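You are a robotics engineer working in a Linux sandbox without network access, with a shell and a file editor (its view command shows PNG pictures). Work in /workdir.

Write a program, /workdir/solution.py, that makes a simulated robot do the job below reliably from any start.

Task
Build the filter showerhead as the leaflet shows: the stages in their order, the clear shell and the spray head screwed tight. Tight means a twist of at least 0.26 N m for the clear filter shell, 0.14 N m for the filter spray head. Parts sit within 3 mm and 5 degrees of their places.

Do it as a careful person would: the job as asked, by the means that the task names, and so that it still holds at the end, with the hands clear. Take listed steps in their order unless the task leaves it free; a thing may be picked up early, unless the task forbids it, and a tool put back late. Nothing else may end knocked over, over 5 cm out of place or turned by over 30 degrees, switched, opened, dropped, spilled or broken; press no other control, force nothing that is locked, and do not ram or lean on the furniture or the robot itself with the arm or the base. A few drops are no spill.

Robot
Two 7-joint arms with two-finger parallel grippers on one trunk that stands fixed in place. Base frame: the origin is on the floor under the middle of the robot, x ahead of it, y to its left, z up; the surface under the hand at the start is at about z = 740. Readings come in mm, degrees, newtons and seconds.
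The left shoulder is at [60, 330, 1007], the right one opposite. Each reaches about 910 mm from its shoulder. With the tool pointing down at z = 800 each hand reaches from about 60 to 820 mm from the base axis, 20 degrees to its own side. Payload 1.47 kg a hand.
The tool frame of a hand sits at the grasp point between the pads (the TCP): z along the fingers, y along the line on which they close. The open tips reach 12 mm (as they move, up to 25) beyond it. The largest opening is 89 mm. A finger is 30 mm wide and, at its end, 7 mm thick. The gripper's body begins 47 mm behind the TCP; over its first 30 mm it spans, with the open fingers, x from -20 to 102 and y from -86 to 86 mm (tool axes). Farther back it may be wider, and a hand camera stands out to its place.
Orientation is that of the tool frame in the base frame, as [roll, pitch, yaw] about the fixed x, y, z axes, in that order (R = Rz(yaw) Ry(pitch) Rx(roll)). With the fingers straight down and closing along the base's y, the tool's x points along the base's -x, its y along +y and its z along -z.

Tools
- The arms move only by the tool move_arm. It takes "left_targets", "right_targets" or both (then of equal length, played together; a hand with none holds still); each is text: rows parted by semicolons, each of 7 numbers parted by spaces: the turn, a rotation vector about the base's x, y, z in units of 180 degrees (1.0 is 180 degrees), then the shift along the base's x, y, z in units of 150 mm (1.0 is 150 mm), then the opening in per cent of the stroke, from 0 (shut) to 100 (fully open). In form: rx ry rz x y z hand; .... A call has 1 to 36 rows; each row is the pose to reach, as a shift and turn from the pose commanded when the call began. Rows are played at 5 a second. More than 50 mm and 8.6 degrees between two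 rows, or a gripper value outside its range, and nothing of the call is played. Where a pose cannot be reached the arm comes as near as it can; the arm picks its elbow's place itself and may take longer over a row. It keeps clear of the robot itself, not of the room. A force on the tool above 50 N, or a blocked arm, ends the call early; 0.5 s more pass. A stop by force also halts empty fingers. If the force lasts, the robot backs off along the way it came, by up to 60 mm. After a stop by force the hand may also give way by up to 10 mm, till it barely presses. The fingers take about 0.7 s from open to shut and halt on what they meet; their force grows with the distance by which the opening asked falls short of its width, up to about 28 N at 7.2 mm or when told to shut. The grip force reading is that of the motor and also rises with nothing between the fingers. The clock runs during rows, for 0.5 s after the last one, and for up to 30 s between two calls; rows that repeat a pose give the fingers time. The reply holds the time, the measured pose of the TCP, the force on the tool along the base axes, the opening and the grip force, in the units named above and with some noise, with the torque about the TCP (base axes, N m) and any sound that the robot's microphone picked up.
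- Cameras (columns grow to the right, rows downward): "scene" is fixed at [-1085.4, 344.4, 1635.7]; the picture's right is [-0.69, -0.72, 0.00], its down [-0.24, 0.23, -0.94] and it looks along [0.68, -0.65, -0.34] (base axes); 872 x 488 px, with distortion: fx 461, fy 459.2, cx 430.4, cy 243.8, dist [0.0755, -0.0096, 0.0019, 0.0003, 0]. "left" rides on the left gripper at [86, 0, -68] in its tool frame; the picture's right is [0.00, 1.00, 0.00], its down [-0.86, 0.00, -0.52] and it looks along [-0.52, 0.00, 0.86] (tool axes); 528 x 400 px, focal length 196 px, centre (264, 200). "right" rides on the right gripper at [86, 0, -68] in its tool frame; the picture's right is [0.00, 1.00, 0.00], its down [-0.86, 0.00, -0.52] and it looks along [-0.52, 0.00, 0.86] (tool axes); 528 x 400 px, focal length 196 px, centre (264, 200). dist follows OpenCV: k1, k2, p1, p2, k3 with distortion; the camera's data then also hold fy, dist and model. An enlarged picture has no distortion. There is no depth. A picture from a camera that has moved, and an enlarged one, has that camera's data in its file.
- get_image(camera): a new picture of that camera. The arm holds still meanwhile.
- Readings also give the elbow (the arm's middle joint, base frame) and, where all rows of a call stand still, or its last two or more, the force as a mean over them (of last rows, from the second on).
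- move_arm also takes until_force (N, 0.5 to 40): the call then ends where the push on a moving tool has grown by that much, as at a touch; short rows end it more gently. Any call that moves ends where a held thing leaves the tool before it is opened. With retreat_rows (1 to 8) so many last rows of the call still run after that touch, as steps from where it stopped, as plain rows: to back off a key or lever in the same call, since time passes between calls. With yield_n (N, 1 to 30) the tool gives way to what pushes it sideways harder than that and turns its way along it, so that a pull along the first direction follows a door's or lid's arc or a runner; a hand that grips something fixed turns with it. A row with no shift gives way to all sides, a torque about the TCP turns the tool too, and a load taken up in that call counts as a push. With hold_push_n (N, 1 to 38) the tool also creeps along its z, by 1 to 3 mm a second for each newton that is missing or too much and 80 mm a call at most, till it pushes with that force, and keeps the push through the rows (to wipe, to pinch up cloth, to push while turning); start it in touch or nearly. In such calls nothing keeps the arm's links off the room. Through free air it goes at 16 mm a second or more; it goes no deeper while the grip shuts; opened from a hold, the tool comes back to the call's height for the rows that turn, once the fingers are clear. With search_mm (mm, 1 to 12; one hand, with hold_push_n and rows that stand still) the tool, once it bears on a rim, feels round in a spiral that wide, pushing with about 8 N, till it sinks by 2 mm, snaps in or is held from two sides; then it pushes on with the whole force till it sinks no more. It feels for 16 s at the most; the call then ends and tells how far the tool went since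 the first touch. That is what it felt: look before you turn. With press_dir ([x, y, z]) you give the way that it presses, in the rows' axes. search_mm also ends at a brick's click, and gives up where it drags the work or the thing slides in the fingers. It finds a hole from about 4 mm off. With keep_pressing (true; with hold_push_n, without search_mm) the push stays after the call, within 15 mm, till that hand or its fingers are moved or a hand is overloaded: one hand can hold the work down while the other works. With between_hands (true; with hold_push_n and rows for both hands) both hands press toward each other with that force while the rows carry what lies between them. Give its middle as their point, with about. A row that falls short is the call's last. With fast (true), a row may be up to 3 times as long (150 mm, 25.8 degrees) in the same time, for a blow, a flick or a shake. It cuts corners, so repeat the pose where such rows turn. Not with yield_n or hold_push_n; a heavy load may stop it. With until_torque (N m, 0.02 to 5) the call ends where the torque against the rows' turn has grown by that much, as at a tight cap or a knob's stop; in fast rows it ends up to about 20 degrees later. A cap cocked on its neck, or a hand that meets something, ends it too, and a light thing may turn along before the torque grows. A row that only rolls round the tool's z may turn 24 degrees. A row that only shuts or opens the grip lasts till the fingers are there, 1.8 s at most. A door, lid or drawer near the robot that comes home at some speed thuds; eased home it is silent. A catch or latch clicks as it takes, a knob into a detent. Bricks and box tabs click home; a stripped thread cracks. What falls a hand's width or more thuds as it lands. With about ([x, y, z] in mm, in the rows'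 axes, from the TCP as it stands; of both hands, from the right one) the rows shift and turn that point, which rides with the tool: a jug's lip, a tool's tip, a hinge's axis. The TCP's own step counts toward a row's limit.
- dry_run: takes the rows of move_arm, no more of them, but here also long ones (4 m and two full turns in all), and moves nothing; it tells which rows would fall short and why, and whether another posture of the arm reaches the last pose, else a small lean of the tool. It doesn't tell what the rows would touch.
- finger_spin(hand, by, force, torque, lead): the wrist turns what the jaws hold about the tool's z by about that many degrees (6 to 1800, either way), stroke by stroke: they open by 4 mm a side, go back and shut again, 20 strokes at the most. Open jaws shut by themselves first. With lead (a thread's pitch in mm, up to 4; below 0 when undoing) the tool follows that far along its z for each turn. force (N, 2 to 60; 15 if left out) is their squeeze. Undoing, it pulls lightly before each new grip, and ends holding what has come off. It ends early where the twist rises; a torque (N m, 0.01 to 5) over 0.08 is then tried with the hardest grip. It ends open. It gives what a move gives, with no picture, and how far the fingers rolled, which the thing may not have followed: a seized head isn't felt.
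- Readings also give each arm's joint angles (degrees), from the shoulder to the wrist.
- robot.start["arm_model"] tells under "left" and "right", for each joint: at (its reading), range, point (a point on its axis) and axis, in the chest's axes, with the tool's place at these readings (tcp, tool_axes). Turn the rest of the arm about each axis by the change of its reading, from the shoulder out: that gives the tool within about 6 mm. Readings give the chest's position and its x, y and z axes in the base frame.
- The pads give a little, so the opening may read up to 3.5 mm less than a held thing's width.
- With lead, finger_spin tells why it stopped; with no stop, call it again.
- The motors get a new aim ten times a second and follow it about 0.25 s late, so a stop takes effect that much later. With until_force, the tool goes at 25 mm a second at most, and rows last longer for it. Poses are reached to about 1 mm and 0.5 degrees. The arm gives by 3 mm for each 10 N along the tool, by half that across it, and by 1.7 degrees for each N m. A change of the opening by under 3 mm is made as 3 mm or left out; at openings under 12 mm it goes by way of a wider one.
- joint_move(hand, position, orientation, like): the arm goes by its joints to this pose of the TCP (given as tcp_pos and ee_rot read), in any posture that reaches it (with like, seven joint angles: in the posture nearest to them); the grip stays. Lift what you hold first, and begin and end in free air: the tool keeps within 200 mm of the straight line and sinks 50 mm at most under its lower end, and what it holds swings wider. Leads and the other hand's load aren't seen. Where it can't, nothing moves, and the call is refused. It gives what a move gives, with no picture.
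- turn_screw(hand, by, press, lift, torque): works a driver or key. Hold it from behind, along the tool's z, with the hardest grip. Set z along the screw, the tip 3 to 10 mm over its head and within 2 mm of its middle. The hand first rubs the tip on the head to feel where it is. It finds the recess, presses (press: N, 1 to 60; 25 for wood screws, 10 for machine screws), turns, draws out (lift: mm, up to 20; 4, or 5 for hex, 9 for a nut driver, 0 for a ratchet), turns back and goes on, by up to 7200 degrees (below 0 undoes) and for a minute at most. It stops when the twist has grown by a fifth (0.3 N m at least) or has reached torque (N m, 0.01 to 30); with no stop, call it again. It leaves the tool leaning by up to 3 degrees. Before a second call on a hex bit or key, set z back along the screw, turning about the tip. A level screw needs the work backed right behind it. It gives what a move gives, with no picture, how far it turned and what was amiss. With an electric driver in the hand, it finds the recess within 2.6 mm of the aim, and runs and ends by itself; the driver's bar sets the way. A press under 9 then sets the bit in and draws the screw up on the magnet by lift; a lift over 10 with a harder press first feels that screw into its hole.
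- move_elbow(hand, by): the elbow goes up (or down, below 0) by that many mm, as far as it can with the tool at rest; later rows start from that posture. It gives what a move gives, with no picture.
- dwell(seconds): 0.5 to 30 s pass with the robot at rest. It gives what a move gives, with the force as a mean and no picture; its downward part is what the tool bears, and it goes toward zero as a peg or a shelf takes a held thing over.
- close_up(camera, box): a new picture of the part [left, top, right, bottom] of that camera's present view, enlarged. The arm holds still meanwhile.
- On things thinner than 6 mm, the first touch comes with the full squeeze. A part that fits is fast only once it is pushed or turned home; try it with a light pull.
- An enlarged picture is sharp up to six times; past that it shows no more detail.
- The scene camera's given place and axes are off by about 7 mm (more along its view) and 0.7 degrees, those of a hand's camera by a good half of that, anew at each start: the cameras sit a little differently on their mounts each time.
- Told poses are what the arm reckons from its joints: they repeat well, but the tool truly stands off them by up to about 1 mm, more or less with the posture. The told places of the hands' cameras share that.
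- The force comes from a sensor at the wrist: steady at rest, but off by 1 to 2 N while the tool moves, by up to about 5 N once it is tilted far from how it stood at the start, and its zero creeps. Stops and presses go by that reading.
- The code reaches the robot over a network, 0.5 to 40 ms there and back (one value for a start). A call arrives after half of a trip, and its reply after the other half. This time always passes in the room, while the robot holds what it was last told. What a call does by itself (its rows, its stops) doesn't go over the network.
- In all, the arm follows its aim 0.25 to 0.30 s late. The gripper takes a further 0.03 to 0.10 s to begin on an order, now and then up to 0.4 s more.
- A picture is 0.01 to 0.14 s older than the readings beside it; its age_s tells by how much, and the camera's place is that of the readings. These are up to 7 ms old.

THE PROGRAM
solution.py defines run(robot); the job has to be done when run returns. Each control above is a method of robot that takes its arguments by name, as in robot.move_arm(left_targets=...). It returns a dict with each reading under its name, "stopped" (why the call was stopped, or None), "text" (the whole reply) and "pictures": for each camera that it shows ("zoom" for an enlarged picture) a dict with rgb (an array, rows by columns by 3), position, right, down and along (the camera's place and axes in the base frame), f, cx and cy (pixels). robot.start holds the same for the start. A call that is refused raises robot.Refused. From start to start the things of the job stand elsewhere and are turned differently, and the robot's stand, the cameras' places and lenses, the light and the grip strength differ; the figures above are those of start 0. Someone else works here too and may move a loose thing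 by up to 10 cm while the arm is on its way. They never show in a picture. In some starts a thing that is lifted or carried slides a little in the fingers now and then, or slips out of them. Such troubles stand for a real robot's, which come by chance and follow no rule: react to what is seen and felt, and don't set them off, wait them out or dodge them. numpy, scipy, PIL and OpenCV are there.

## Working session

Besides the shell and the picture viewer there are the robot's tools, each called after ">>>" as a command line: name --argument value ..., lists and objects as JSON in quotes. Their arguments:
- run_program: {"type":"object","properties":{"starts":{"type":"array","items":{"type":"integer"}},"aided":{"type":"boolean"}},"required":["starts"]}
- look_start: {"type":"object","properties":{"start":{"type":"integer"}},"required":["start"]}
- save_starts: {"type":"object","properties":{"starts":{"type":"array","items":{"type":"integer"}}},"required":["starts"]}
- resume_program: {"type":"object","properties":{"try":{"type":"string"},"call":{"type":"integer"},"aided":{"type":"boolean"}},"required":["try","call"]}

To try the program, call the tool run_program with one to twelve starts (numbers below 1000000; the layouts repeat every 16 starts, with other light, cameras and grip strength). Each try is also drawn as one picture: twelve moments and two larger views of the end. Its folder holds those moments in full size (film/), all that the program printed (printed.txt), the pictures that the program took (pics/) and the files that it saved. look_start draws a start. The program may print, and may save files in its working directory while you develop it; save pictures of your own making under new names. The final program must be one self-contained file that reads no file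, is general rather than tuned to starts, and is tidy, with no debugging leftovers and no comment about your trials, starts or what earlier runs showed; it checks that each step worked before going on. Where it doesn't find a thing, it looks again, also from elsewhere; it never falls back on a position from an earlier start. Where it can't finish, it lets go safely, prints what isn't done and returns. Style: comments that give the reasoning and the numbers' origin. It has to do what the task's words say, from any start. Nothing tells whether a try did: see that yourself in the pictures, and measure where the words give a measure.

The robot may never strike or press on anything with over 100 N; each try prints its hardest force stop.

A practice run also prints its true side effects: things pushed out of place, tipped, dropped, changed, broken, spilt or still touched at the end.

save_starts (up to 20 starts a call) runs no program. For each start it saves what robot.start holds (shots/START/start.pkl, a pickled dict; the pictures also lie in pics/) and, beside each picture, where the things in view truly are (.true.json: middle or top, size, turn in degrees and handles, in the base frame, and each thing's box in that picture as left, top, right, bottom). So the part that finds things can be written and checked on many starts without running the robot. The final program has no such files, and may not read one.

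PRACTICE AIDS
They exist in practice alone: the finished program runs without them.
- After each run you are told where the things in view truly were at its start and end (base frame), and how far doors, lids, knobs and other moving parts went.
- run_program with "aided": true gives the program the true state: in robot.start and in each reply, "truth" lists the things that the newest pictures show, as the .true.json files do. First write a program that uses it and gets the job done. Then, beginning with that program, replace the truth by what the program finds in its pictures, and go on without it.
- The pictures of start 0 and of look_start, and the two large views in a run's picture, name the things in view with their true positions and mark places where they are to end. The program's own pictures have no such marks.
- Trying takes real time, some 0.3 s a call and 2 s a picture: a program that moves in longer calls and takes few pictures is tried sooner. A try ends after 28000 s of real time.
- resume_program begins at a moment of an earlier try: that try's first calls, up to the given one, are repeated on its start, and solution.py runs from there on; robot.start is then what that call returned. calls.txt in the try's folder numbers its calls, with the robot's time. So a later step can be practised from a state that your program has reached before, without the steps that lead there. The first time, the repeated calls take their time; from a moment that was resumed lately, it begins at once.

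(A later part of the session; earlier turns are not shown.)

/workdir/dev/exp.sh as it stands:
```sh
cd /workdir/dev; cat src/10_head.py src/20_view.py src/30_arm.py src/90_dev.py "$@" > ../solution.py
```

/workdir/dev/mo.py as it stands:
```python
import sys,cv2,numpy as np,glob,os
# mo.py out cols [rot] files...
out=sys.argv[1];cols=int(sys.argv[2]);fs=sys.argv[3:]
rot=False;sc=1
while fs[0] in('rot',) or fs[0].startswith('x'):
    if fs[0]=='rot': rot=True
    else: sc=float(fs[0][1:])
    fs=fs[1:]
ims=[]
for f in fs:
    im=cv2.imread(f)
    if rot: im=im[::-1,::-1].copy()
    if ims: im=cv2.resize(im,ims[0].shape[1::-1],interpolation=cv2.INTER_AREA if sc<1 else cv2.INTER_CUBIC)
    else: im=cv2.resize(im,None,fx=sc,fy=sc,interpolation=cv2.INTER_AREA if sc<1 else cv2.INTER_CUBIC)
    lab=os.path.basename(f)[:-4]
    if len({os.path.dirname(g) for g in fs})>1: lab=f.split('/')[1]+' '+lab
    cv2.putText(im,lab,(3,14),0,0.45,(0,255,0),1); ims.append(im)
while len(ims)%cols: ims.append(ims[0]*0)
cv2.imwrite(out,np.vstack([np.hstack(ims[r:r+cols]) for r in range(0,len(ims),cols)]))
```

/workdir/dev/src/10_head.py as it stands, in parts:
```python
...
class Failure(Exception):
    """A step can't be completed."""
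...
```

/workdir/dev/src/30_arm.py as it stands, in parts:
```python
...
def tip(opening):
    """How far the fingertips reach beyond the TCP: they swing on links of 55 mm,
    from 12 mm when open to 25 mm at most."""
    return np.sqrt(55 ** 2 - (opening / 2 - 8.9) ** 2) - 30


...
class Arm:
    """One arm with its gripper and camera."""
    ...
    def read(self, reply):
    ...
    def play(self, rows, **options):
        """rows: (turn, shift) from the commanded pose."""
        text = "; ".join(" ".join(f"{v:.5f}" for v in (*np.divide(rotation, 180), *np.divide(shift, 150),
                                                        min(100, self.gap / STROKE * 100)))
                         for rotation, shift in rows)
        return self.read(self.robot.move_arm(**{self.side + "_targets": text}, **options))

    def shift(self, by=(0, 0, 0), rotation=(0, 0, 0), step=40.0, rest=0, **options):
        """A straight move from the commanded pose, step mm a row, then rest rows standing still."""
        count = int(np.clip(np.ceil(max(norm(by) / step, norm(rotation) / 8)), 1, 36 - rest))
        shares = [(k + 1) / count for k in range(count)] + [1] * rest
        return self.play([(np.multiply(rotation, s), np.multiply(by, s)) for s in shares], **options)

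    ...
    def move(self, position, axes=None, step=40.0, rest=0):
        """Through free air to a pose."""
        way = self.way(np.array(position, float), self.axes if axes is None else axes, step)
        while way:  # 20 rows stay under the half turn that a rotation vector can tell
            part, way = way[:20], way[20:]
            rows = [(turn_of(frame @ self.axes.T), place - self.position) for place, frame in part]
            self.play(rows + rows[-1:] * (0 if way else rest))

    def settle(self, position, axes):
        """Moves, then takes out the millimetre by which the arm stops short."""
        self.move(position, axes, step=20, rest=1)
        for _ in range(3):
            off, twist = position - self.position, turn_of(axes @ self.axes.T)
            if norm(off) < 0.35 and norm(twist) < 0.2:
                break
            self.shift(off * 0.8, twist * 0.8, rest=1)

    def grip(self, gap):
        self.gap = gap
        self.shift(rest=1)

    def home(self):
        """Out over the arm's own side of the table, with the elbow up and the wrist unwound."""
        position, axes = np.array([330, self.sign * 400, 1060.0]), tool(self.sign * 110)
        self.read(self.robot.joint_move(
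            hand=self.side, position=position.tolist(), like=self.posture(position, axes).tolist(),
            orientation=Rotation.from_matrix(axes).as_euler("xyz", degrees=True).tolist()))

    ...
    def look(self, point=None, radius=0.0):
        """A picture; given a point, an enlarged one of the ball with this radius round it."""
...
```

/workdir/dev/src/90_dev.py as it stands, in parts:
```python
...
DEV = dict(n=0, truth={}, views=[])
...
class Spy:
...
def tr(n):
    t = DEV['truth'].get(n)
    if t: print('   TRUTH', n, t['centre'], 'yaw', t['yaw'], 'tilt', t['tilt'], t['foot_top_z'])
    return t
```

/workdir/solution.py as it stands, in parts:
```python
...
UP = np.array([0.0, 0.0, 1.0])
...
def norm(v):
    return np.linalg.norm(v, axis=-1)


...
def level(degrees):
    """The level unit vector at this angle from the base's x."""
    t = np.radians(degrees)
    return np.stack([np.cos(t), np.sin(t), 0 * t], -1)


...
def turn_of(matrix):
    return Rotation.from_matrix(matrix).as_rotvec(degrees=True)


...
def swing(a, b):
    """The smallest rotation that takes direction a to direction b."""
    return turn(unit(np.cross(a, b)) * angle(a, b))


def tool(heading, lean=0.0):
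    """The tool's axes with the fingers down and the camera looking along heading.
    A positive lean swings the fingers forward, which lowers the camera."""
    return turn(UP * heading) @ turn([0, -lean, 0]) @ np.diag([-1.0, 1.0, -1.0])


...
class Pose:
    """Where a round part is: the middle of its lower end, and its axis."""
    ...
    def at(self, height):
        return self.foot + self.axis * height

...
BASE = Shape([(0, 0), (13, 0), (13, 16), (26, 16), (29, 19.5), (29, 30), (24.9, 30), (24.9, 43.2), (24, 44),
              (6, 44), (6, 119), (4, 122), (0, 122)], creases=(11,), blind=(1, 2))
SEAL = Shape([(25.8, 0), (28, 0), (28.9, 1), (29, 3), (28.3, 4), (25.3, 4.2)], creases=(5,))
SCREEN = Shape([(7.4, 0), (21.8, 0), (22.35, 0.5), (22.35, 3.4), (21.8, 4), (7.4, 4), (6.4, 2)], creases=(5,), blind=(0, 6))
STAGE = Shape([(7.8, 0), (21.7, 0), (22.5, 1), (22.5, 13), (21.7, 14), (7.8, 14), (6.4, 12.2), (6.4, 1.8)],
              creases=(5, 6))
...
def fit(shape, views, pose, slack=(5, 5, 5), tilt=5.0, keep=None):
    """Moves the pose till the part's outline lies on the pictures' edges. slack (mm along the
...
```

>>> resume_program --try "runs/008_start6" --call 69

```text
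start 6: the program ran to its end; ended at 215 s after 102 calls; force stops 0; side effects: none; picture: runs/010_start6/film.png
truly, at the start (base frame, mm): shower filter base middle [340.0, 6.0, 809.0], turned -81.0 degrees; filter housing seal middle [359.0, 84.0, 757.0], turned -90.0 degrees; steel filter screen middle [359.0, 175.0, 758.0], turned -90.0 degrees; cotton filter stage middle [578.0, -199.0, 755.0], turned -50.0 degrees; copper filter stage middle [507.0, 267.0, 747.0], turned 11.0 degrees; carbon filter stage middle [386.0, -134.0, 755.0], turned 153.0 degrees; mineral filter stage middle [477.0, 158.0, 755.0], turned 78.0 degrees; steel filter screen middle [359.0, -255.0, 758.0], turned -90.0 degrees; flow restrictor middle [438.0, -137.0, 757.0], turned -26.0 degrees; clear filter shell middle [566.0, -114.0, 776.0], turned -123.0 degrees; filter spray head middle [586.0, 222.0, 780.0], turned -98.0 degrees; brown work board middle [444.0, -40.0, 752.0], turned -90.0 degrees; shower filter leaflet middle [749.0, -10.0, 873.0], turned -93.0 degrees
truly, at the end (base frame, mm): shower filter base middle [469.0, -40.0, 809.0], turned -90.0 degrees; filter housing seal middle [359.0, 84.0, 757.0], turned -90.0 degrees; cotton filter stage middle [578.0, -199.0, 755.0], turned -50.0 degrees; copper filter stage middle [507.0, 267.0, 747.0], turned 11.0 degrees; carbon filter stage middle [386.0, -134.0, 755.0], turned 153.0 degrees; mineral filter stage middle [477.0, 158.0, 755.0], turned 78.0 degrees; steel filter screen middle [359.0, -255.0, 758.0], turned -90.0 degrees; flow restrictor middle [438.0, -137.0, 757.0], turned -26.0 degrees; clear filter shell middle [578.0, -123.0, 776.0], turned -37.0 degrees; brown work board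 middle [444.0, -40.0, 752.0], turned -90.0 degrees; shower filter leaflet middle [749.0, -10.0, 873.0], turned -93.0 degrees; purple work board middle [524.0, -50.0, 536.0], turned -90.0 degrees
dwell
[[ 0.   0.   0.   0.   0.   0. ]
 [-0.1 -0.1 -0.1 -0.1 -0.1 -0.1]
 [-0.2 -0.1 -0.1 -0.1 -0.1 -0.1]]
  rot sd [0. 0. 0.]
still
[[ 0.   0.   0.   0.   0.   0.   0.   0. ]
 [-0.1 -0.1 -0.1 -0.1 -0.1 -0.1 -0.1 -0.1]
 [-0.1 -0.1 -0.1 -0.1 -0.1 -0.1 -0.1 -0.1]]
  rot sd [0. 0. 0.]
x+.2
[[ 0.   0.8  0.7  1.3  1.   1.   1.   1.1  1.9  1.9  2.2  2.2]
 [-0.1  0.3  0.2 -0.5 -0.2 -0.2 -0.2 -0.2  0.3  0.3 -0.3 -0.3]
 [-0.1 -0.2 -0.1 -0.1 -0.2 -0.1 -0.1 -0.1 -0.1  0.  -0.3 -0.3]]
  rot sd [0.   0.   0.05]
x-.2
[[ 2.2  2.2  2.2  2.2  2.2  0.8  0.9  0.9  0.9  0.9  0.9  0.1]
 [-0.3 -0.3 -0.3 -0.3 -0.3 -0.1 -0.1 -0.1 -0.1 -0.1 -0.1 -0.7]
 [-0.3 -0.3 -0.3 -0.3 -0.3 -0.2 -0.3 -0.3 -0.3 -0.3 -0.3 -0.1]]
  rot sd [0.   0.   0.03]
y+.3
[[ 0.2  0.5  0.5  0.5  0.5 -0.3 -0.2  0.7]
 [-0.6  0.9  0.8  0.8  0.8  1.6  1.5  2.1]
 [-0.1 -0.2 -0.2 -0.2 -0.2 -0.5 -0.5 -0.2]]
  rot sd [0.   0.   0.05]
y-.3
[[ 0.7 -0.4 -0.3  0.4  0.3  0.3  0.   0. ]
 [ 2.1  1.6  1.7  0.8  0.9  0.9 -0.5 -0.4]
 [-0.2 -0.2 -0.2  0.   0.   0.  -0.1 -0.1]]
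  rot sd [0.   0.   0.03]
z+-10
[[ 0.   0.1  0.2  0.2  0.1  0.3  0.4  0.2  0.4  0.4]
 [-0.2 -0.5 -0.1 -0.2 -0.6 -0.3 -0.3 -0.3 -0.3 -0.3]
 [ 9.4 -0.4  9.8 -0.4  9.9 -0.2  9.9 -0.2 10.1 -0.8]]
  rot sd [0.   0.   0.05]
z-2
[[  0.4   0.3   0.5   0.5   0.5   0.5   0.5   0.5   0.3   0.5]
 [ -0.3  -0.3  -0.4  -0.3  -0.2  -0.3  -0.2  -0.3  -0.2  -0.3]
 [ -2.6  -4.6  -6.4  -8.8 -10.4 -12.6 -14.6 -16.5 -18.7 -20.5]]
  rot sd [0. 0. 0.]
z+2
[[  0.3   0.4   0.5   0.6   0.5   0.6   0.7   0.5   0.6   0.7]
 [ -0.5  -0.4  -0.4  -0.6  -0.1  -0.2  -0.3  -0.3  -0.4  -0.4]
 [-18.5 -16.3 -14.5 -12.5 -10.3  -8.2  -6.5  -4.2  -2.2  -0.2]]
  rot sd [0.   0.   0.05]
rot
[[ 0.7  0.7  0.7  0.7  0.7  0.7  0.7  0.7  0.7  0.7]
 [-0.4 -0.4 -0.4 -0.4 -0.4 -0.4 -0.4 -0.4 -0.4 -0.4]
 [-0.3 -0.3 -0.3 -0.3 -0.3 -0.3 -0.3 -0.3 -0.3 -0.3]]
  rot sd [0.   0.   0.03]
x+-20
[[20.8  0.3 20.   0.5 20.2 -0.3]
 [-0.5 -0.4 -0.4 -0.6  0.1 -0.6]
 [-0.4 -0.6  0.1 -0.4 -0.6 -0.4]]
  rot sd [0.   0.   0.05]
```

```bash
cd /workdir/dev
python3 - <<'E'
s=open('src/30_arm.py').read()
a=s.index('    def settle(');b=s.index('    def grip(')
s=s[:a]+'''    def settle(self, position, axes, within=0.3):
        """Moves exactly. The joints go in steps of about 0.1 degrees, which leaves the tool up to
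        a millimetre off; so the aim is nudged about until the reading is right."""
        self.move(position, axes, step=20, rest=1)
        for attempt in range(10):
            off, twist = position - self.position, turn_of(axes @ self.axes.T)
            if norm(off * [1, 1, 0.5]) < within + 0.02 * attempt and norm(twist) < 0.3:
                break
            nudge = off * (0.7 if norm(off) < 1.5 else 1) + 0.15 * level(137.0 * attempt)
            self.play([(twist, nudge + UP * 1.5), (twist, nudge), (twist, nudge)])

'''+s[b:]
open('src/30_arm.py','w').write(s)
E
cat > expc.py <<'E'
def setup(robot):
    robot=Spy(robot); L,R=Arm(robot,'left'),Arm(robot,'right')
    L.mount_error=np.array([-1.07,1.82,2.77,-0.31,-0.07,0.2]);L.socket=np.array([469.2,-39.74,763.2])
    R.mount_error=np.array([0.1,-1.45,1.39,-0.07,0.08,-0.08]);R.socket=np.array([468.93,-40.37,764.75])
    return robot,L,R
def ring(a,name,shape,P,hd,lean,h,reach,seat,hd2,stop):
    R=tool(hd,lean);w=2*shape.radius;t=np.radians(abs(lean))
    m=4+(reach-4)/(np.cos(t)+np.sin(t)); g=np.array([-16+m if lean else 0,0,tip(w)-m])
    a.gap=w+20; a.move([*a.position[:2],930]); a.move([*P.foot[:2],930],R); a.move(P.at(h+50)-R@g,R,rest=2)
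    v=a.look(P.at(h),40); P=fit(shape,[v],P); print(name,'lying',P); tr(name)
    a.settle(P.at(h+15)-R@g,R); a.shift(-UP*15,step=5,until_force=6); a.grip(0); a.shift(UP*20,step=5); a.move([*a.position[:2],930])
    held=Pose(g+R.T@(-UP*h),R.T@UP)
    R=tool(hd2,lean); B=Pose(a.socket-UP*16)
    a.move(B.at(140)+level(hd2)*(45 if lean==0 else 55)-R@held.foot,R,rest=2)
    v=a.look(B.at(90),50); B=fit(BASE,[v],B,(1,1,1),1,keep=lambda p,v:p[:,2]>748+seat-.5); print('tube',B)
    Q=Pose(a.position+a.axes@held.foot,a.axes@held.axis);v=a.look(Q.at(h),38); Q2=fit(shape,[v],Q); print('held',Q,'->',Q2); tr(name)
    held=Pose((Q2.foot-a.position)@a.axes,Q2.axis@a.axes)
    R=swing(R@held.axis,B.axis)@R
    a.move(B.at(140)-R@held.foot,R); a.settle(B.at(125)-R@held.foot,R)
    if name=='seal': a.settle(B.at(50)-R@held.foot,R); a.look(B.at(48),45)
    a.shift(B.at(seat+stop)-R@held.foot-a.position,step=5,until_force=8);a.look(B.at(seat),45); tr(name)
    a.grip(w+10); a.shift(UP*110,rest=2); a.look(B.at(seat),45); tr(name);tr('base')
E
cat > exp3.py <<'E'
def run(robot):
    robot,L,R=setup(robot); R.home()
    ring(L,'seal',SEAL,Pose([359,84.5,755]),180,-30,2,7,30,110,7)
    ring(L,'screen0',SCREEN,Pose([359,175,756]),90,-30,2,7,44,110,6)
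    L.home()
    ring(R,'cotton',STAGE,Pose([578,-199,748]),-40,0,10,5,48,-90,2)
    R.home()
    ring(L,'copper',STAGE,Pose([507,267,740]),90,0,10,7,62,90,1);L.home()
    ring(R,'carbon',STAGE,Pose([386,-134,748]),-180,0,10,7,76,-90,1);R.home()
    ring(L,'mineral',STAGE,Pose([477,158,748]),90,0,10,7,90,90,1);L.home()
    ring(R,'screen1',SCREEN,Pose([359,-255,756]),-90,0,2,6,104,-90,5)
E
bash exp.sh expc.py exp3.py
```

```text
(no output)
```

>>> resume_program --try "runs/008_start6" --call 69 --aided true

```text
start 6: the program ran to its end; ended at 408 s after 250 calls; force stops 5, the hardest at 67 N; side effects: none; picture: runs/011_start6/film.png
truly, at the start (base frame, mm): shower filter base middle [340.0, 6.0, 809.0], turned -81.0 degrees; filter housing seal middle [359.0, 84.0, 757.0], turned -90.0 degrees; steel filter screen middle [359.0, 175.0, 758.0], turned -90.0 degrees; cotton filter stage middle [578.0, -199.0, 755.0], turned -50.0 degrees; copper filter stage middle [507.0, 267.0, 747.0], turned 11.0 degrees; carbon filter stage middle [386.0, -134.0, 755.0], turned 153.0 degrees; mineral filter stage middle [477.0, 158.0, 755.0], turned 78.0 degrees; steel filter screen middle [359.0, -255.0, 758.0], turned -90.0 degrees; flow restrictor middle [438.0, -137.0, 757.0], turned -26.0 degrees; clear filter shell middle [566.0, -114.0, 776.0], turned -123.0 degrees; filter spray head middle [586.0, 222.0, 780.0], turned -98.0 degrees; brown work board middle [444.0, -40.0, 752.0], turned -90.0 degrees; shower filter leaflet middle [749.0, -10.0, 873.0], turned -93.0 degrees
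truly, at the end (base frame, mm): shower filter base middle [432.0, -28.0, 809.0], turned -90.0 degrees; filter housing seal middle [519.0, -34.0, 750.0], turned -8.0 degrees; cotton filter stage middle [561.0, -203.0, 755.0], turned -57.0 degrees; copper filter stage middle [518.0, 260.0, 747.0], turned 23.0 degrees; carbon filter stage middle [517.0, -34.0, 755.0], turned -94.0 degrees; steel filter screen middle [280.0, -224.0, 750.0], turned -138.0 degrees; flow restrictor middle [580.0, -104.0, 749.0], turned -71.0 degrees; clear filter shell middle [626.0, -137.0, 768.0], turned -1.0 degrees; filter spray head middle [501.0, 315.0, 762.0], turned -30.0 degrees; brown work board middle [406.0, -28.0, 752.0], turned -90.0 degrees; shower filter leaflet middle [749.0, -10.0, 873.0], turned -93.0 degrees
 as was asked; the commanded pose now lies on the row's line, as far along as the tool got
  #228 shift<grip<ring r t385.6 p[ 358.2 -252.7  782.7] h90 F[ 0.1 -0.6  0.6] T[0.09 0.01 0.03] op0.0 g20.2
  #229 shift<ring r t386.9 p[ 358.7 -252.   802.9] h90 F[0.2 0.2 0.3] T[-0.03  0.02  0.03] op0.0 g20.1
  #230 move<ring r t388.3 p[ 358.4 -252.5  930.3] h90 F[-0.3  0.   0.7] T[ 0.   -0.06  0.02] op0.0 g20.5
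  #231 move<ring r t390.5 p[468.7 -85.5 907.6] h90 F[ 0.1 -0.3  0.8] T[0.05 0.   0.03] op0.0 g20.1
tube [468.84 -40.41 748.8 ] axis [-0. -0.  1.] fit 0.11
held [468.67 -85.5  888.27] axis [ 0. -0.  1.] fit 0.00 -> [468.75 -85.86 887.1 ] axis [ 0.02 -0.04  1.  ] fit 0.08
   TRUTH screen1 [280.0, -224.0, 750.0] yaw -138.0 tilt 180 [748.0, 752.0]
  #234 move<ring r t391.6 p[468.2 -39.6 909.4] h90 F[ 0.1 -0.6  0.8] T[0.09 0.   0.03] op0.0 g20.2
  #235 move<settle<ring r t392.5 p[467.6 -39.7 894.3] h90 F[-0.2 -0.1  0.6] T[ 0.02 -0.04  0.03] op0.0 g19.7
  #236 settle<ring r t393.7 p[469.  -39.7 894.7] h90 F[ 0.1 -0.1  0.9] T[0.02 0.02 0.03] op0.0 g19.8
  #237 settle<ring r t394.9 p[468.2 -40.3 894. ] h90 F[ 0.2 -0.1  0.8] T[0.02 0.03 0.03] op0.0 g20.3
  #238 settle<ring r t396.0 p[468.1 -40.3 894.5] h90 F[0.1 0.  0.9] T[-0.01  0.01  0.03] op0.0 g20.2
  #239 settle<ring r t397.2 p[467.8 -39.4 893.6] h90 F[-0.1 -0.2  0.1] T[ 0.03 -0.02  0.03] op0.0 g20.0
  #240 settle<ring r t398.3 p[467.8 -40.1 894.6] h90 F[ 0.5 -0.2  0.7] T[0.03 0.07 0.02] op0.0 g20.3
  #241 settle<ring r t399.5 p[468.3 -39.7 894.6] h90 F[ 0.4 -0.1  0.8] T[0.03 0.06 0.03] op0.0 g20.2
  #242 settle<ring r t400.7 p[467.6 -39.5 893.8] h90 F[ 0.2 -0.1  1.2] T[0.02 0.03 0.02] op0.0 g19.7
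  #243 settle<ring r t401.8 p[468.3 -39.  894.9] h90 F[ 0.2 -0.4  0.3] T[0.05 0.02 0.02] op0.0 g20.2
  #244 settle<ring r t403.0 p[468.  -40.6 893.7] h90 F[-0.2 -0.2  0.9] T[ 0.03 -0.02  0.03] op0.0 g20.0
  #245 settle<ring r t404.1 p[468.  -39.3 894.4] h90 F[ 0.  -0.4  0.4] T[ 0.06 -0.01  0.03] op0.0 g19.6
  #246 shift<ring r t405.5 p[468.3 -39.8 878.4] h90 F[0.2 0.2 0.6] T[-0.02  0.03  0.02] op0.0 g19.7
   TRUTH screen1 [280.0, -224.0, 750.0] yaw -138.0 tilt 180 [748.0, 752.0]
  #248 shift<grip<ring r t406.9 p[468.2 -39.9 878.4] h90 F[0.4 0.  0.7] T[0.   0.01 0.02] op54.8 g0.0
  #249 shift<ring r t408.4 p[467.9 -39.5 988.8] h90 F[ 0.2 -0.1  0.9] T[0.02 0.02 0.03] op54.8 g0.1
   TRUTH screen1 [280.0, -224.0, 750.0] yaw -138.0 tilt 180 [748.0, 752.0]
   TRUTH base [432.0, -28.0, 809.0] yaw -90.0 tilt 0 [748.0, 870.0]
```

```bash
cd /workdir; head -48 runs/011_start6/printed.txt | cut -c1-230; Z=(runs/011_start6/pics/*zoom.png); python3 dev/mo.py dev/a.png 4 rot x0.8 ${Z[@]:0:8}
```

```text
  #1 __init__<setup l t105.9 p[ 330.2  399.6 1059.9] h110 F[-0.1  0.   0.3] T[-0.02 -0.01  0.01] op88.8 g0.1
  #1 __init__<setup r t105.9 p[468.  -40.5 922.5] h99 F[0.  0.2 0.1] T[-0.03  0.    0.01] op40.0 g0.0
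  #2 home r t107.6 p[ 329.7 -400.5 1060.1] h110 F[ 0.  -0.4  0.1] T[ 0.06 -0.01  0.  ] op40.0 g0.0
  #3 move<ring l t109.0 p[329.7 399.1 929.4] h110 F[-0.3  0.  -0.1] T[-0.01 -0.03  0.01] op78.0 g0.0
  #4 move<ring l t112.5 p[359.   84.9 930.8] h180 F[-0.1 -0.2  0. ] T[0.02 0.   0.02] op78.0 g0.0
  #5 move<ring l t114.0 p[360.2  85.2 824.8] h180 F[ 0.  -0.4 -0.1] T[0.04 0.   0.04] op78.0 g0.2
seal lying [359.25  84.77 754.52] axis [-0.    0.01  1.  ] fit 0.85
   TRUTH seal [359.0, 84.0, 757.0] yaw -90.0 tilt 0 [755.0, 759.0]
  #7 move<settle<ring l t115.3 p[360.6  84.6 788.7] h180 F[ 0.  -0.2  0. ] T[0.02 0.01 0.02] op78.0 g0.0
  #8 settle<ring l t116.4 p[360.2  84.9 789.8] h180 F[-0.1 -0.3 -0.2] T[ 0.03 -0.03  0.05] op78.0 g0.1
  #9 shift<ring l t117.6 p[359.8  84.2 774.7] h180 F[-0.1 -0.3  0. ] T[ 0.04 -0.01  0.03] op78.0 g0.0
  #10 shift<grip<ring l t119.2 p[359.   85.4 776.5] h180 F[-7.1  2.6 11.9] T[0.6  0.26 0.52] op37.2 g27.7
  #11 shift<ring l t120.5 p[360.1  85.5 792.7] h180 F[-1.2  0.7 -8.4] T[0.28 0.11 0.26] op37.2 g28.0
  #12 move<ring l t121.9 p[360.   85.3 932.1] h181 F[ 1.6 -1.2 -9.9] T[0.14 0.   0.51] op37.2 g28.0
  #13 move<ring l t124.7 p[451.1  10.6 907.3] h109 F[-0.2  0.2 -0.5] T[-0.07 -0.04  0.02] op25.6 g27.7 heard: thud, thud
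tube [467.65 -37.54 746.79] axis [ 0.02 -0.03  1.  ] fit 0.23
held [450.8   11.47 887.4 ] axis [-0.  0.  1.] fit 0.00 -> [450.92  12.92 885.14] axis [-0.01 -0.03  1.  ] fit 0.22
   TRUTH seal [452.0, 7.0, 877.0] yaw -158.0 tilt 34 [859.0, 895.0]
  #16 move<ring l t125.8 p[471.2 -44.8 908.8] h110 F[-0.3  0.   0. ] T[-0.04 -0.01  0.01] op25.6 g27.4
  #17 move<settle<ring l t126.8 p[471.1 -43.5 893.4] h110 F[-0.3  0.1 -0.3] T[-0.06 -0.05  0.03] op25.6 g27.9
  #18 settle<ring l t127.9 p[471.2 -43.2 893.8] h110 F[-0.2  0.2 -0.5] T[-0.06 -0.04  0.02] op25.6 g27.8
  #19 settle<ring l t129.1 p[470.6 -43.4 893.6] h110 F[-0.2  0.3 -0.2] T[-0.06 -0.04  0.03] op25.6 g28.4
  #20 settle<ring l t130.2 p[471.5 -44.2 893.4] h110 F[-0.4  0.2 -0.3] T[-0.06 -0.06  0.03] op25.6 g27.7
  #21 settle<ring l t131.4 p[471.2 -43.6 894.3] h110 F[-0.2  0.2 -0.3] T[-0.05 -0.01  0.02] op25.6 g28.0
  #22 settle<ring l t132.6 p[470.9 -43.4 894.2] h110 F[-0.1  0.3 -0.4] T[-0.09 -0.01  0.  ] op25.6 g28.1
  #23 settle<ring l t133.7 p[471.  -43.6 894.1] h110 F[-0.3  0.2 -0.4] T[-0.07 -0.04  0.03] op25.6 g28.5
  #24 settle<ring l t134.9 p[471.3 -43.2 894. ] h110 F[-0.2  0.5 -0.3] T[-0.1  -0.03  0.01] op25.6 g27.6
  #25 settle<ring l t136.1 p[470.5 -44.  893.2] h110 F[-0.2  0.2 -0.2] T[-0.04 -0.03  0.02] op25.6 g27.9
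  #26 settle<ring l t137.2 p[471.6 -43.4 893.7] h110 F[-0.3  0.2 -0.4] T[-0.07 -0.04  0.02] op25.6 g27.8
  #27 settle<ring l t138.4 p[471.5 -43.5 894.4] h110 F[ 0.   0.2 -0.3] T[-0.06  0.    0.01] op25.6 g28.2
  #28 move<settle<ring l t139.9 p[475.  -51.3 843.6] h111 F[  2.  -12.3  33. ] T[0.93 0.96 0.31] op25.6 g27.5
  #29 settle<ring l t140.8 p[475.8 -50.7 844.3] h111 F[ 0.1 -0.4  0.8] T[-0.04  0.01  0.02] op25.6 g27.4 stopped in row 2 (left hand): the force on the tool passed its limit at 67 N (the readings are from after the stop); the comm
  #30 settle<ring l t142.0 p[475.4 -51.2 844. ] h110 F[  3.2 -12.8  34.1] T[0.99 1.04 0.31] op25.6 g28.0
  #31 settle<ring l t142.9 p[475.9 -50.8 844.4] h110 F[ 0.3 -0.3  0.6] T[0.02 0.03 0.  ] op25.6 g27.5 stopped in row 2 (left hand): the force on the tool passed its limit at 64 N (the readings are from after the stop); the command
  #32 settle<ring l t144.1 p[476.2 -50.5 843.8] h110 F[  2.8 -13.9  33.7] T[0.98 1.05 0.36] op25.6 g28.1
  #33 settle<ring l t144.9 p[476.7 -49.9 843.1] h111 F[-0.3 -0.3 -0.2] T[-0.06 -0.04  0.04] op25.6 g28.1 stopped in row 2 (left hand): the force on the tool passed its limit at 61 N (the readings are from after the stop); the comm
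  #34 settle<ring l t146.1 p[476.8 -50.7 841.6] h110 F[  5.9 -14.2  27.4] T[0.91 0.98 0.38] op25.6 g27.7
  #35 settle<ring l t147.1 p[476.8 -50.9 841.7] h110 F[ 0.4 -0.4 -0.1] T[-0.05  0.    0.01] op25.6 g28.0 stopped in row 3 (left hand): the force on the tool passed its limit at 57 N (the readings are from after the stop); the comm
  #36 settle<ring l t148.2 p[476.9 -50.6 841.5] h111 F[  7.1 -15.7  27.9] T[0.98 1.01 0.42] op25.6 g28.5
  #37 settle<ring l t149.2 p[476.8 -50.7 841.5] h111 F[-0.2 -0.5 -0.6] T[-0.08 -0.08  0.06] op25.6 g27.6 stopped in row 3 (left hand): the force on the tool passed its limit at 58 N (the readings are from after the stop); the comm
  #38 settle<ring l t150.3 p[476.8 -50.6 841.4] h111 F[  6.  -15.7  27.8] T[0.95 1.02 0.42] op25.6 g28.3
  #40 shift<ring l t151.5 p[477.2 -50.5 840.8] h111 F[-0.3 -0.2 -0.1] T[-0.05 -0.04  0.03] op25.6 g27.2 stopped in row 3 (left hand): the force on the tool changed by as much as was asked; the commanded pose now lies on the row's 
   TRUTH seal [478.0, -54.0, 811.0] yaw -157.0 tilt 34 [792.0, 830.0]
  #42 shift<grip<ring l t152.9 p[476.9 -49.8 840.9] h111 F[-0.2  0.3 -0.3] T[-0.07 -0.04  0.01] op68.4 g0.1
  #43 shift<ring l t154.5 p[476.8 -50.  951.3] h111 F[-0.4  0.2 -0.3] T[-0.06 -0.03  0.02] op68.4 g0.3
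   TRUTH seal [481.0, -49.0, 773.0] yaw -136.0 tilt 58 [738.0, 809.0]
   TRUTH base [445.0, -31.0, 809.0] yaw -90.0 tilt 0 [748.0, 870.0]
  #45 move<ring l t155.2 p[477.  -50.7 930.2] h111 F[-0.2  0.3 -0.4] T[-0.08 -0.04  0.02] op64.8 g0.0
```

View /workdir/dev/a.png

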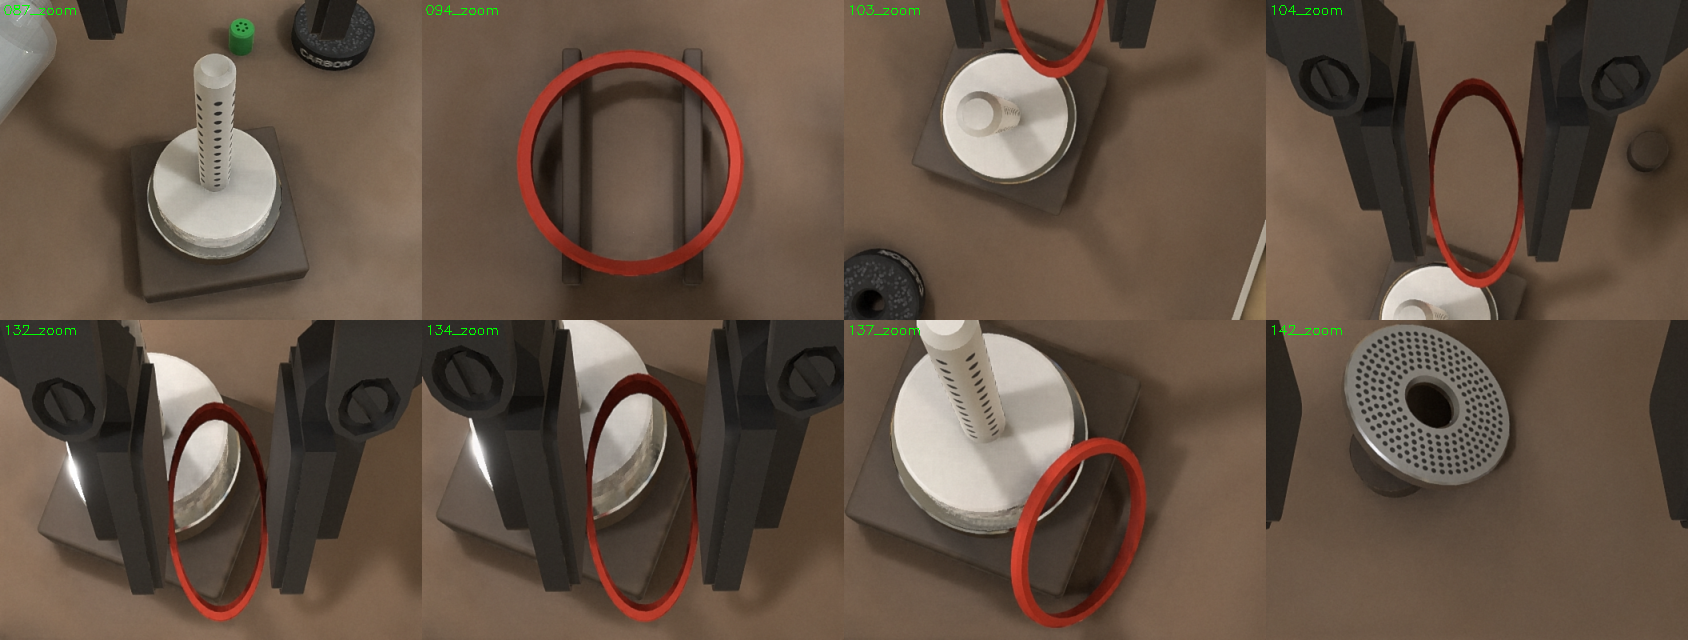

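```bash
cd /workdir/dev
python3 - <<'E'
s=open('src/30_arm.py').read()
a=s.index('    def settle(');b=s.index('    def grip(')
s=s[:a]+'''    def settle(self, position, axes, within=0.35):
        """Moves exactly. A joint sticks till it is about 0.1 degrees off its aim, which leaves the
        tool up to a millimetre off; so the aim is nudged about until the reading is right."""
        self.move(position, axes, step=20, rest=1)
        for attempt in range(6):
            off, twist = position - self.position, turn_of(axes @ self.axes.T)
            twist = twist * (norm(twist) > 0.4)
            if norm(off * [1, 1, 0.4]) < within + 0.04 * attempt and not twist.any():
                break
            nudge = off * (0.5 if norm(off) < 1.5 else 1)
            self.play([(twist, nudge + UP * lift) for lift in (3, 1.5, 0, 0)])

'''+s[b:]
s=s.replace("""        return self.read(self.robot.move_arm(**{self.side + "_targets": text}, **options))
""","""        self.read(self.robot.move_arm(**{self.side + "_targets": text}, **options))
        if self.reply["stopped"] and not options:
            raise Failure("the arm was stopped on its way: " + self.reply["stopped"])
        return bool(self.reply["stopped"])
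""")
open('src/30_arm.py','w').write(s)
E
sed -i "s/a.grip(0); a.shift(UP\*20/a.grip(55.5 if name=='seal' else 0); a.shift(UP*20/; s/^    held=Pose((Q2.foot/    assert Q2.quality>.3 and B.quality>.4\n&/" expc.py; bash exp.sh expc.py exp3.py
```

```text
(no output)
```

>>> resume_program --try "runs/008_start6" --call 69 --aided true

```text
start 6: the program crashed; ended at 129 s after 17 calls; force stops 0; side effects: none; picture: runs/012_start6/film.png
truly, at the start (base frame, mm): shower filter base middle [340.0, 6.0, 809.0], turned -81.0 degrees; filter housing seal middle [359.0, 84.0, 757.0], turned -90.0 degrees; steel filter screen middle [359.0, 175.0, 758.0], turned -90.0 degrees; cotton filter stage middle [578.0, -199.0, 755.0], turned -50.0 degrees; copper filter stage middle [507.0, 267.0, 747.0], turned 11.0 degrees; carbon filter stage middle [386.0, -134.0, 755.0], turned 153.0 degrees; mineral filter stage middle [477.0, 158.0, 755.0], turned 78.0 degrees; steel filter screen middle [359.0, -255.0, 758.0], turned -90.0 degrees; flow restrictor middle [438.0, -137.0, 757.0], turned -26.0 degrees; clear filter shell middle [566.0, -114.0, 776.0], turned -123.0 degrees; filter spray head middle [586.0, 222.0, 780.0], turned -98.0 degrees; brown work board middle [444.0, -40.0, 752.0], turned -90.0 degrees; shower filter leaflet middle [749.0, -10.0, 873.0], turned -93.0 degrees
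truly, at the end (base frame, mm): shower filter base middle [469.0, -40.0, 809.0], turned -90.0 degrees; filter housing seal middle [358.0, 84.0, 757.0], turned -90.0 degrees; cotton filter stage middle [578.0, -199.0, 755.0], turned -50.0 degrees; copper filter stage middle [507.0, 267.0, 747.0], turned 11.0 degrees; carbon filter stage middle [386.0, -134.0, 755.0], turned 153.0 degrees; mineral filter stage middle [477.0, 158.0, 755.0], turned 78.0 degrees; steel filter screen middle [359.0, -255.0, 758.0], turned -90.0 degrees; flow restrictor middle [438.0, -137.0, 757.0], turned -26.0 degrees; clear filter shell middle [578.0, -123.0, 776.0], turned -37.0 degrees; filter spray head middle [586.0, 222.0, 780.0], turned -98.0 degrees; brown work board middle [444.0, -40.0, 752.0], turned -90.0 degrees; shower filter leaflet middle [749.0, -10.0, 873.0], turned -93.0 degrees; purple work board middle [524.0, -50.0, 536.0], turned -90.0 degrees
  #1 __init__<setup l t105.9 p[ 330.2  399.6 1059.9] h110 F[-0.2  0.   0.3] T[-0.01 -0.02  0.01] op88.8 g0.1
  #1 __init__<setup r t105.9 p[468.  -40.5 922.5] h99 F[0.1 0.2 0. ] T[-0.03  0.01  0.01] op40.0 g0.0
  #2 home r t108.4 p[ 330.2 -399.5 1059.8] h110 F[ 0.2 -0.6 -0.2] T[0.08 0.01 0.  ] op40.0 g0.0
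  #3 move<ring l t109.8 p[329.8 399.2 929.3] h110 F[-0.2  0.   0.2] T[-0.01 -0.03  0.01] op78.0 g0.0
  #4 move<ring l t112.9 p[359.3  85.  930.7] h180 F[ 0.3 -0.3  0. ] T[0.02 0.02 0.03] op78.0 g0.0
  #5 move<ring l t114.5 p[360.1  84.4 824.6] h180 F[ 0.1 -0.3  0. ] T[0.04 0.   0.05] op78.0 g0.2
seal lying [359.05  84.82 754.31] axis [-0.  0.  1.] fit 0.84
   TRUTH seal [359.0, 84.0, 757.0] yaw -90.0 tilt 0 [755.0, 759.0]
  #7 move<settle<ring l t115.8 p[359.7  85.1 789.6] h180 F[-0.3  0.  -0.2] T[-0.02 -0.05  0.01] op78.0 g0.0
  #8 settle<ring l t117.1 p[360.2  84.1 789.4] h180 F[ 0.1 -0.3 -0.2] T[0.04 0.   0.04] op78.0 g0.0
  #9 settle<ring l t118.5 p[359.6  85.4 788.7] h180 F[ 0.  -0.4 -0.2] T[ 0.06 -0.02  0.04] op78.0 g0.0
  #10 settle<ring l t119.8 p[360.   84.6 789.5] h180 F[ 0.1 -0.2  0.1] T[0.02 0.01 0.03] op78.0 g0.3
  #11 shift<ring l t121.0 p[360.2  84.7 774.5] h180 F[-0.1 -0.3  0. ] T[0.04 0.   0.05] op78.0 g0.1
  #12 shift<grip<ring l t122.9 p[360.1  84.7 774.7] h180 F[-0.1 -0.3  0. ] T[ 0.04 -0.01  0.04] op54.5 g0.0
  #13 shift<ring l t124.3 p[359.8  84.4 794.6] h180 F[-0.2 -0.3 -0.1] T[ 0.03 -0.03  0.03] op55.5 g0.9
  #14 move<ring l t125.7 p[359.7  85.  929.9] h180 F[ 0.  -0.3 -0.2] T[ 0.04 -0.02  0.05] op54.8 g0.0
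  #15 move<ring l t128.4 p[451.4  11.5 907.1] h110 F[-0.2  0.3 -0.3] T[-0.08 -0.04  0.02] op54.8 g0.1
tube [468.91 -39.76 748.15] axis [0. 0. 1.] fit 0.94
held [451.16  12.43 887.21] axis [-0.01  0.    1.  ] fit 0.00 -> [451.69  11.52 890.56] axis [-0.04  0.04  1.  ] fit 0.18
   TRUTH seal [358.0, 84.0, 757.0] yaw -90.0 tilt 0 [755.0, 759.0]
Traceback (most recent call last):
  File "solution.py", line 540, in run
    ring(L,'seal',SEAL,Pose([359,84.5,755]),180,-30,2,7,30,110,7)
    ~~~~^^^^^^^^^^^^^^^^^^^^^^^^^^^^^^^^^^^^^^^^^^^^^^^^^^^^^^^^^
  File "solution.py", line 531, in ring
    assert Q2.quality>.3 and B.quality>.4
           ^^^^^^^^^^^^^^^^^^^^^^^^^^^^^^
AssertionError
```

```bash
cd /workdir/dev; tail -8 ../runs/012_start6/calls.txt; cat > exp4.py <<'E'
def run(robot):
    robot,L,R=setup(robot); a=L
    for g in (55,52,49,46):
        a.grip(66); a.grip(g); a.shift(UP*15,step=5,rest=3); a.look(a.position-UP*18,38); tr('seal'); a.shift(-UP*15,step=5)
E
bash exp.sh expc.py exp4.py
```

```text
79 119.8 s move_arm
80 121.0 s move_arm
81 122.9 s move_arm
82 124.3 s move_arm
83 125.7 s move_arm
84 128.4 s move_arm
85 128.4 s close_up
86 128.5 s close_up
```

>>> resume_program --try "runs/012_start6" --call 80 --aided true

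```text
start 6: the program ran to its end; ended at 148 s after 21 calls; force stops 0; side effects: sf board is still touched; picture: runs/013_start6/film.png
truly, at the start (base frame, mm): shower filter base middle [340.0, 6.0, 809.0], turned -81.0 degrees; filter housing seal middle [359.0, 84.0, 757.0], turned -90.0 degrees; steel filter screen middle [359.0, 175.0, 758.0], turned -90.0 degrees; cotton filter stage middle [578.0, -199.0, 755.0], turned -50.0 degrees; copper filter stage middle [507.0, 267.0, 747.0], turned 11.0 degrees; carbon filter stage middle [386.0, -134.0, 755.0], turned 153.0 degrees; mineral filter stage middle [477.0, 158.0, 755.0], turned 78.0 degrees; steel filter screen middle [359.0, -255.0, 758.0], turned -90.0 degrees; flow restrictor middle [438.0, -137.0, 757.0], turned -26.0 degrees; clear filter shell middle [566.0, -114.0, 776.0], turned -123.0 degrees; filter spray head middle [586.0, 222.0, 780.0], turned -98.0 degrees; brown work board middle [444.0, -40.0, 752.0], turned -90.0 degrees; shower filter leaflet middle [749.0, -10.0, 873.0], turned -93.0 degrees
truly, at the end (base frame, mm): filter housing seal middle [358.0, 84.0, 756.0], turned -90.0 degrees; cotton filter stage middle [578.0, -199.0, 755.0], turned -50.0 degrees; copper filter stage middle [507.0, 267.0, 747.0], turned 11.0 degrees; carbon filter stage middle [386.0, -134.0, 755.0], turned 153.0 degrees; mineral filter stage middle [477.0, 158.0, 755.0], turned 78.0 degrees; steel filter screen middle [359.0, -255.0, 757.0], turned -90.0 degrees; filter spray head middle [586.0, 222.0, 780.0], turned -98.0 degrees; brown work board middle [444.0, -40.0, 751.0], turned -90.0 degrees; purple work board middle [524.0, -50.0, 536.0], turned -90.0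 degrees; shower filter leaflet middle [749.0, -10.0, 873.0], turned -93.0 degrees
  #1 __init__<setup l t122.0 p[360.3  84.6 774.7] h180 F[-0.1 -0.3  0. ] T[0.04 0.   0.04] op78.0 g0.1
  #1 __init__<setup r t122.0 p[ 330.8 -399.1 1059.7] h110 F[ 0.  -0.6 -0.1] T[ 0.09 -0.02  0.  ] op40.0 g0.1
  #2 shift<grip l t123.2 p[360.4  84.6 774.7] h180 F[-0.2 -0.4  0. ] T[ 0.05 -0.01  0.04] op66.0 g0.1
  #3 shift<grip l t124.3 p[360.4  84.6 774.7] h180 F[-0.3 -0.2  0.1] T[ 0.04 -0.02  0.03] op55.2 g0.3
  #4 shift l t126.1 p[360.   84.5 789.5] h180 F[ 0.1 -0.2 -0.3] T[ 0.02 -0.01  0.02] op54.8 g0.0
   TRUTH seal [359.0, 84.0, 757.0] yaw -90.0 tilt 0 [755.0, 759.0]
  #6 shift l t127.9 p[361.   84.4 782.6] h180 F[-7.8  4.7 31.1] T[0.32 0.25 0.17] op59.6 g12.3
  #7 shift<grip l t130.3 p[360.1  83.  785.4] h180 F[ 0.  -0.2  0. ] T[ 0.03 -0.01  0.02] op65.6 g0.1
  #8 shift<grip l t131.5 p[359.9  82.9 785.8] h180 F[-0.1 -0.1  2.4] T[0.04 0.   0.03] op52.0 g0.5
  #9 shift l t133.2 p[360.2  84.6 789.3] h180 F[-0.2 -0.3 -0.2] T[ 0.02 -0.04  0.03] op51.6 g0.0
   TRUTH seal [359.0, 84.0, 757.0] yaw -90.0 tilt 0 [755.0, 759.0]
  #11 shift l t134.4 p[361.1  84.1 783.3] h180 F[-7.   4.5 33.2] T[0.47 0.21 0.1 ] op56.4 g11.4
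  #12 shift<grip l t136.9 p[360.7  83.6 785.9] h180 F[-0.1 -0.2 -0.1] T[ 0.02 -0.03  0.03] op65.6 g0.1
  #13 shift<grip l t138.1 p[360.6  83.2 786.3] h180 F[-0.6 -1.2  1.2] T[-0.03 -0.04  0.01] op48.8 g1.0
  #14 shift l t139.8 p[360.   84.8 789. ] h180 F[-0.2 -0.2 -0.1] T[ 0.02 -0.05  0.03] op48.4 g0.0
   TRUTH seal [359.0, 85.0, 757.0] yaw -90.0 tilt 0 [755.0, 759.0]
  #16 shift l t141.0 p[360.4  83.5 784. ] h180 F[-7.3  3.9 34. ] T[0.57 0.22 0.06] op52.8 g11.2
  #17 shift<grip l t143.5 p[360.3  83.6 786.2] h180 F[ 0.1 -0.3  0. ] T[0.04 0.01 0.03] op66.4 g0.2
  #18 shift<grip l t144.7 p[360.3  83.2 786.7] h180 F[-0.5 -1.7  1.6] T[-0.07 -0.02  0.02] op46.0 g0.2
  #19 shift l t146.4 p[359.7  84.7 789.8] h180 F[-0.3 -0.3 -0.2] T[ 0.03 -0.06  0.04] op45.6 g0.1
   TRUTH seal [358.0, 84.0, 757.0] yaw -90.0 tilt 0 [755.0, 759.0]
  #21 shift l t147.6 p[360.6  81.6 783. ] h180 F[-5.3  0.7 29.1] T[ 0.42  0.1  -0.09] op48.4 g6.5
```

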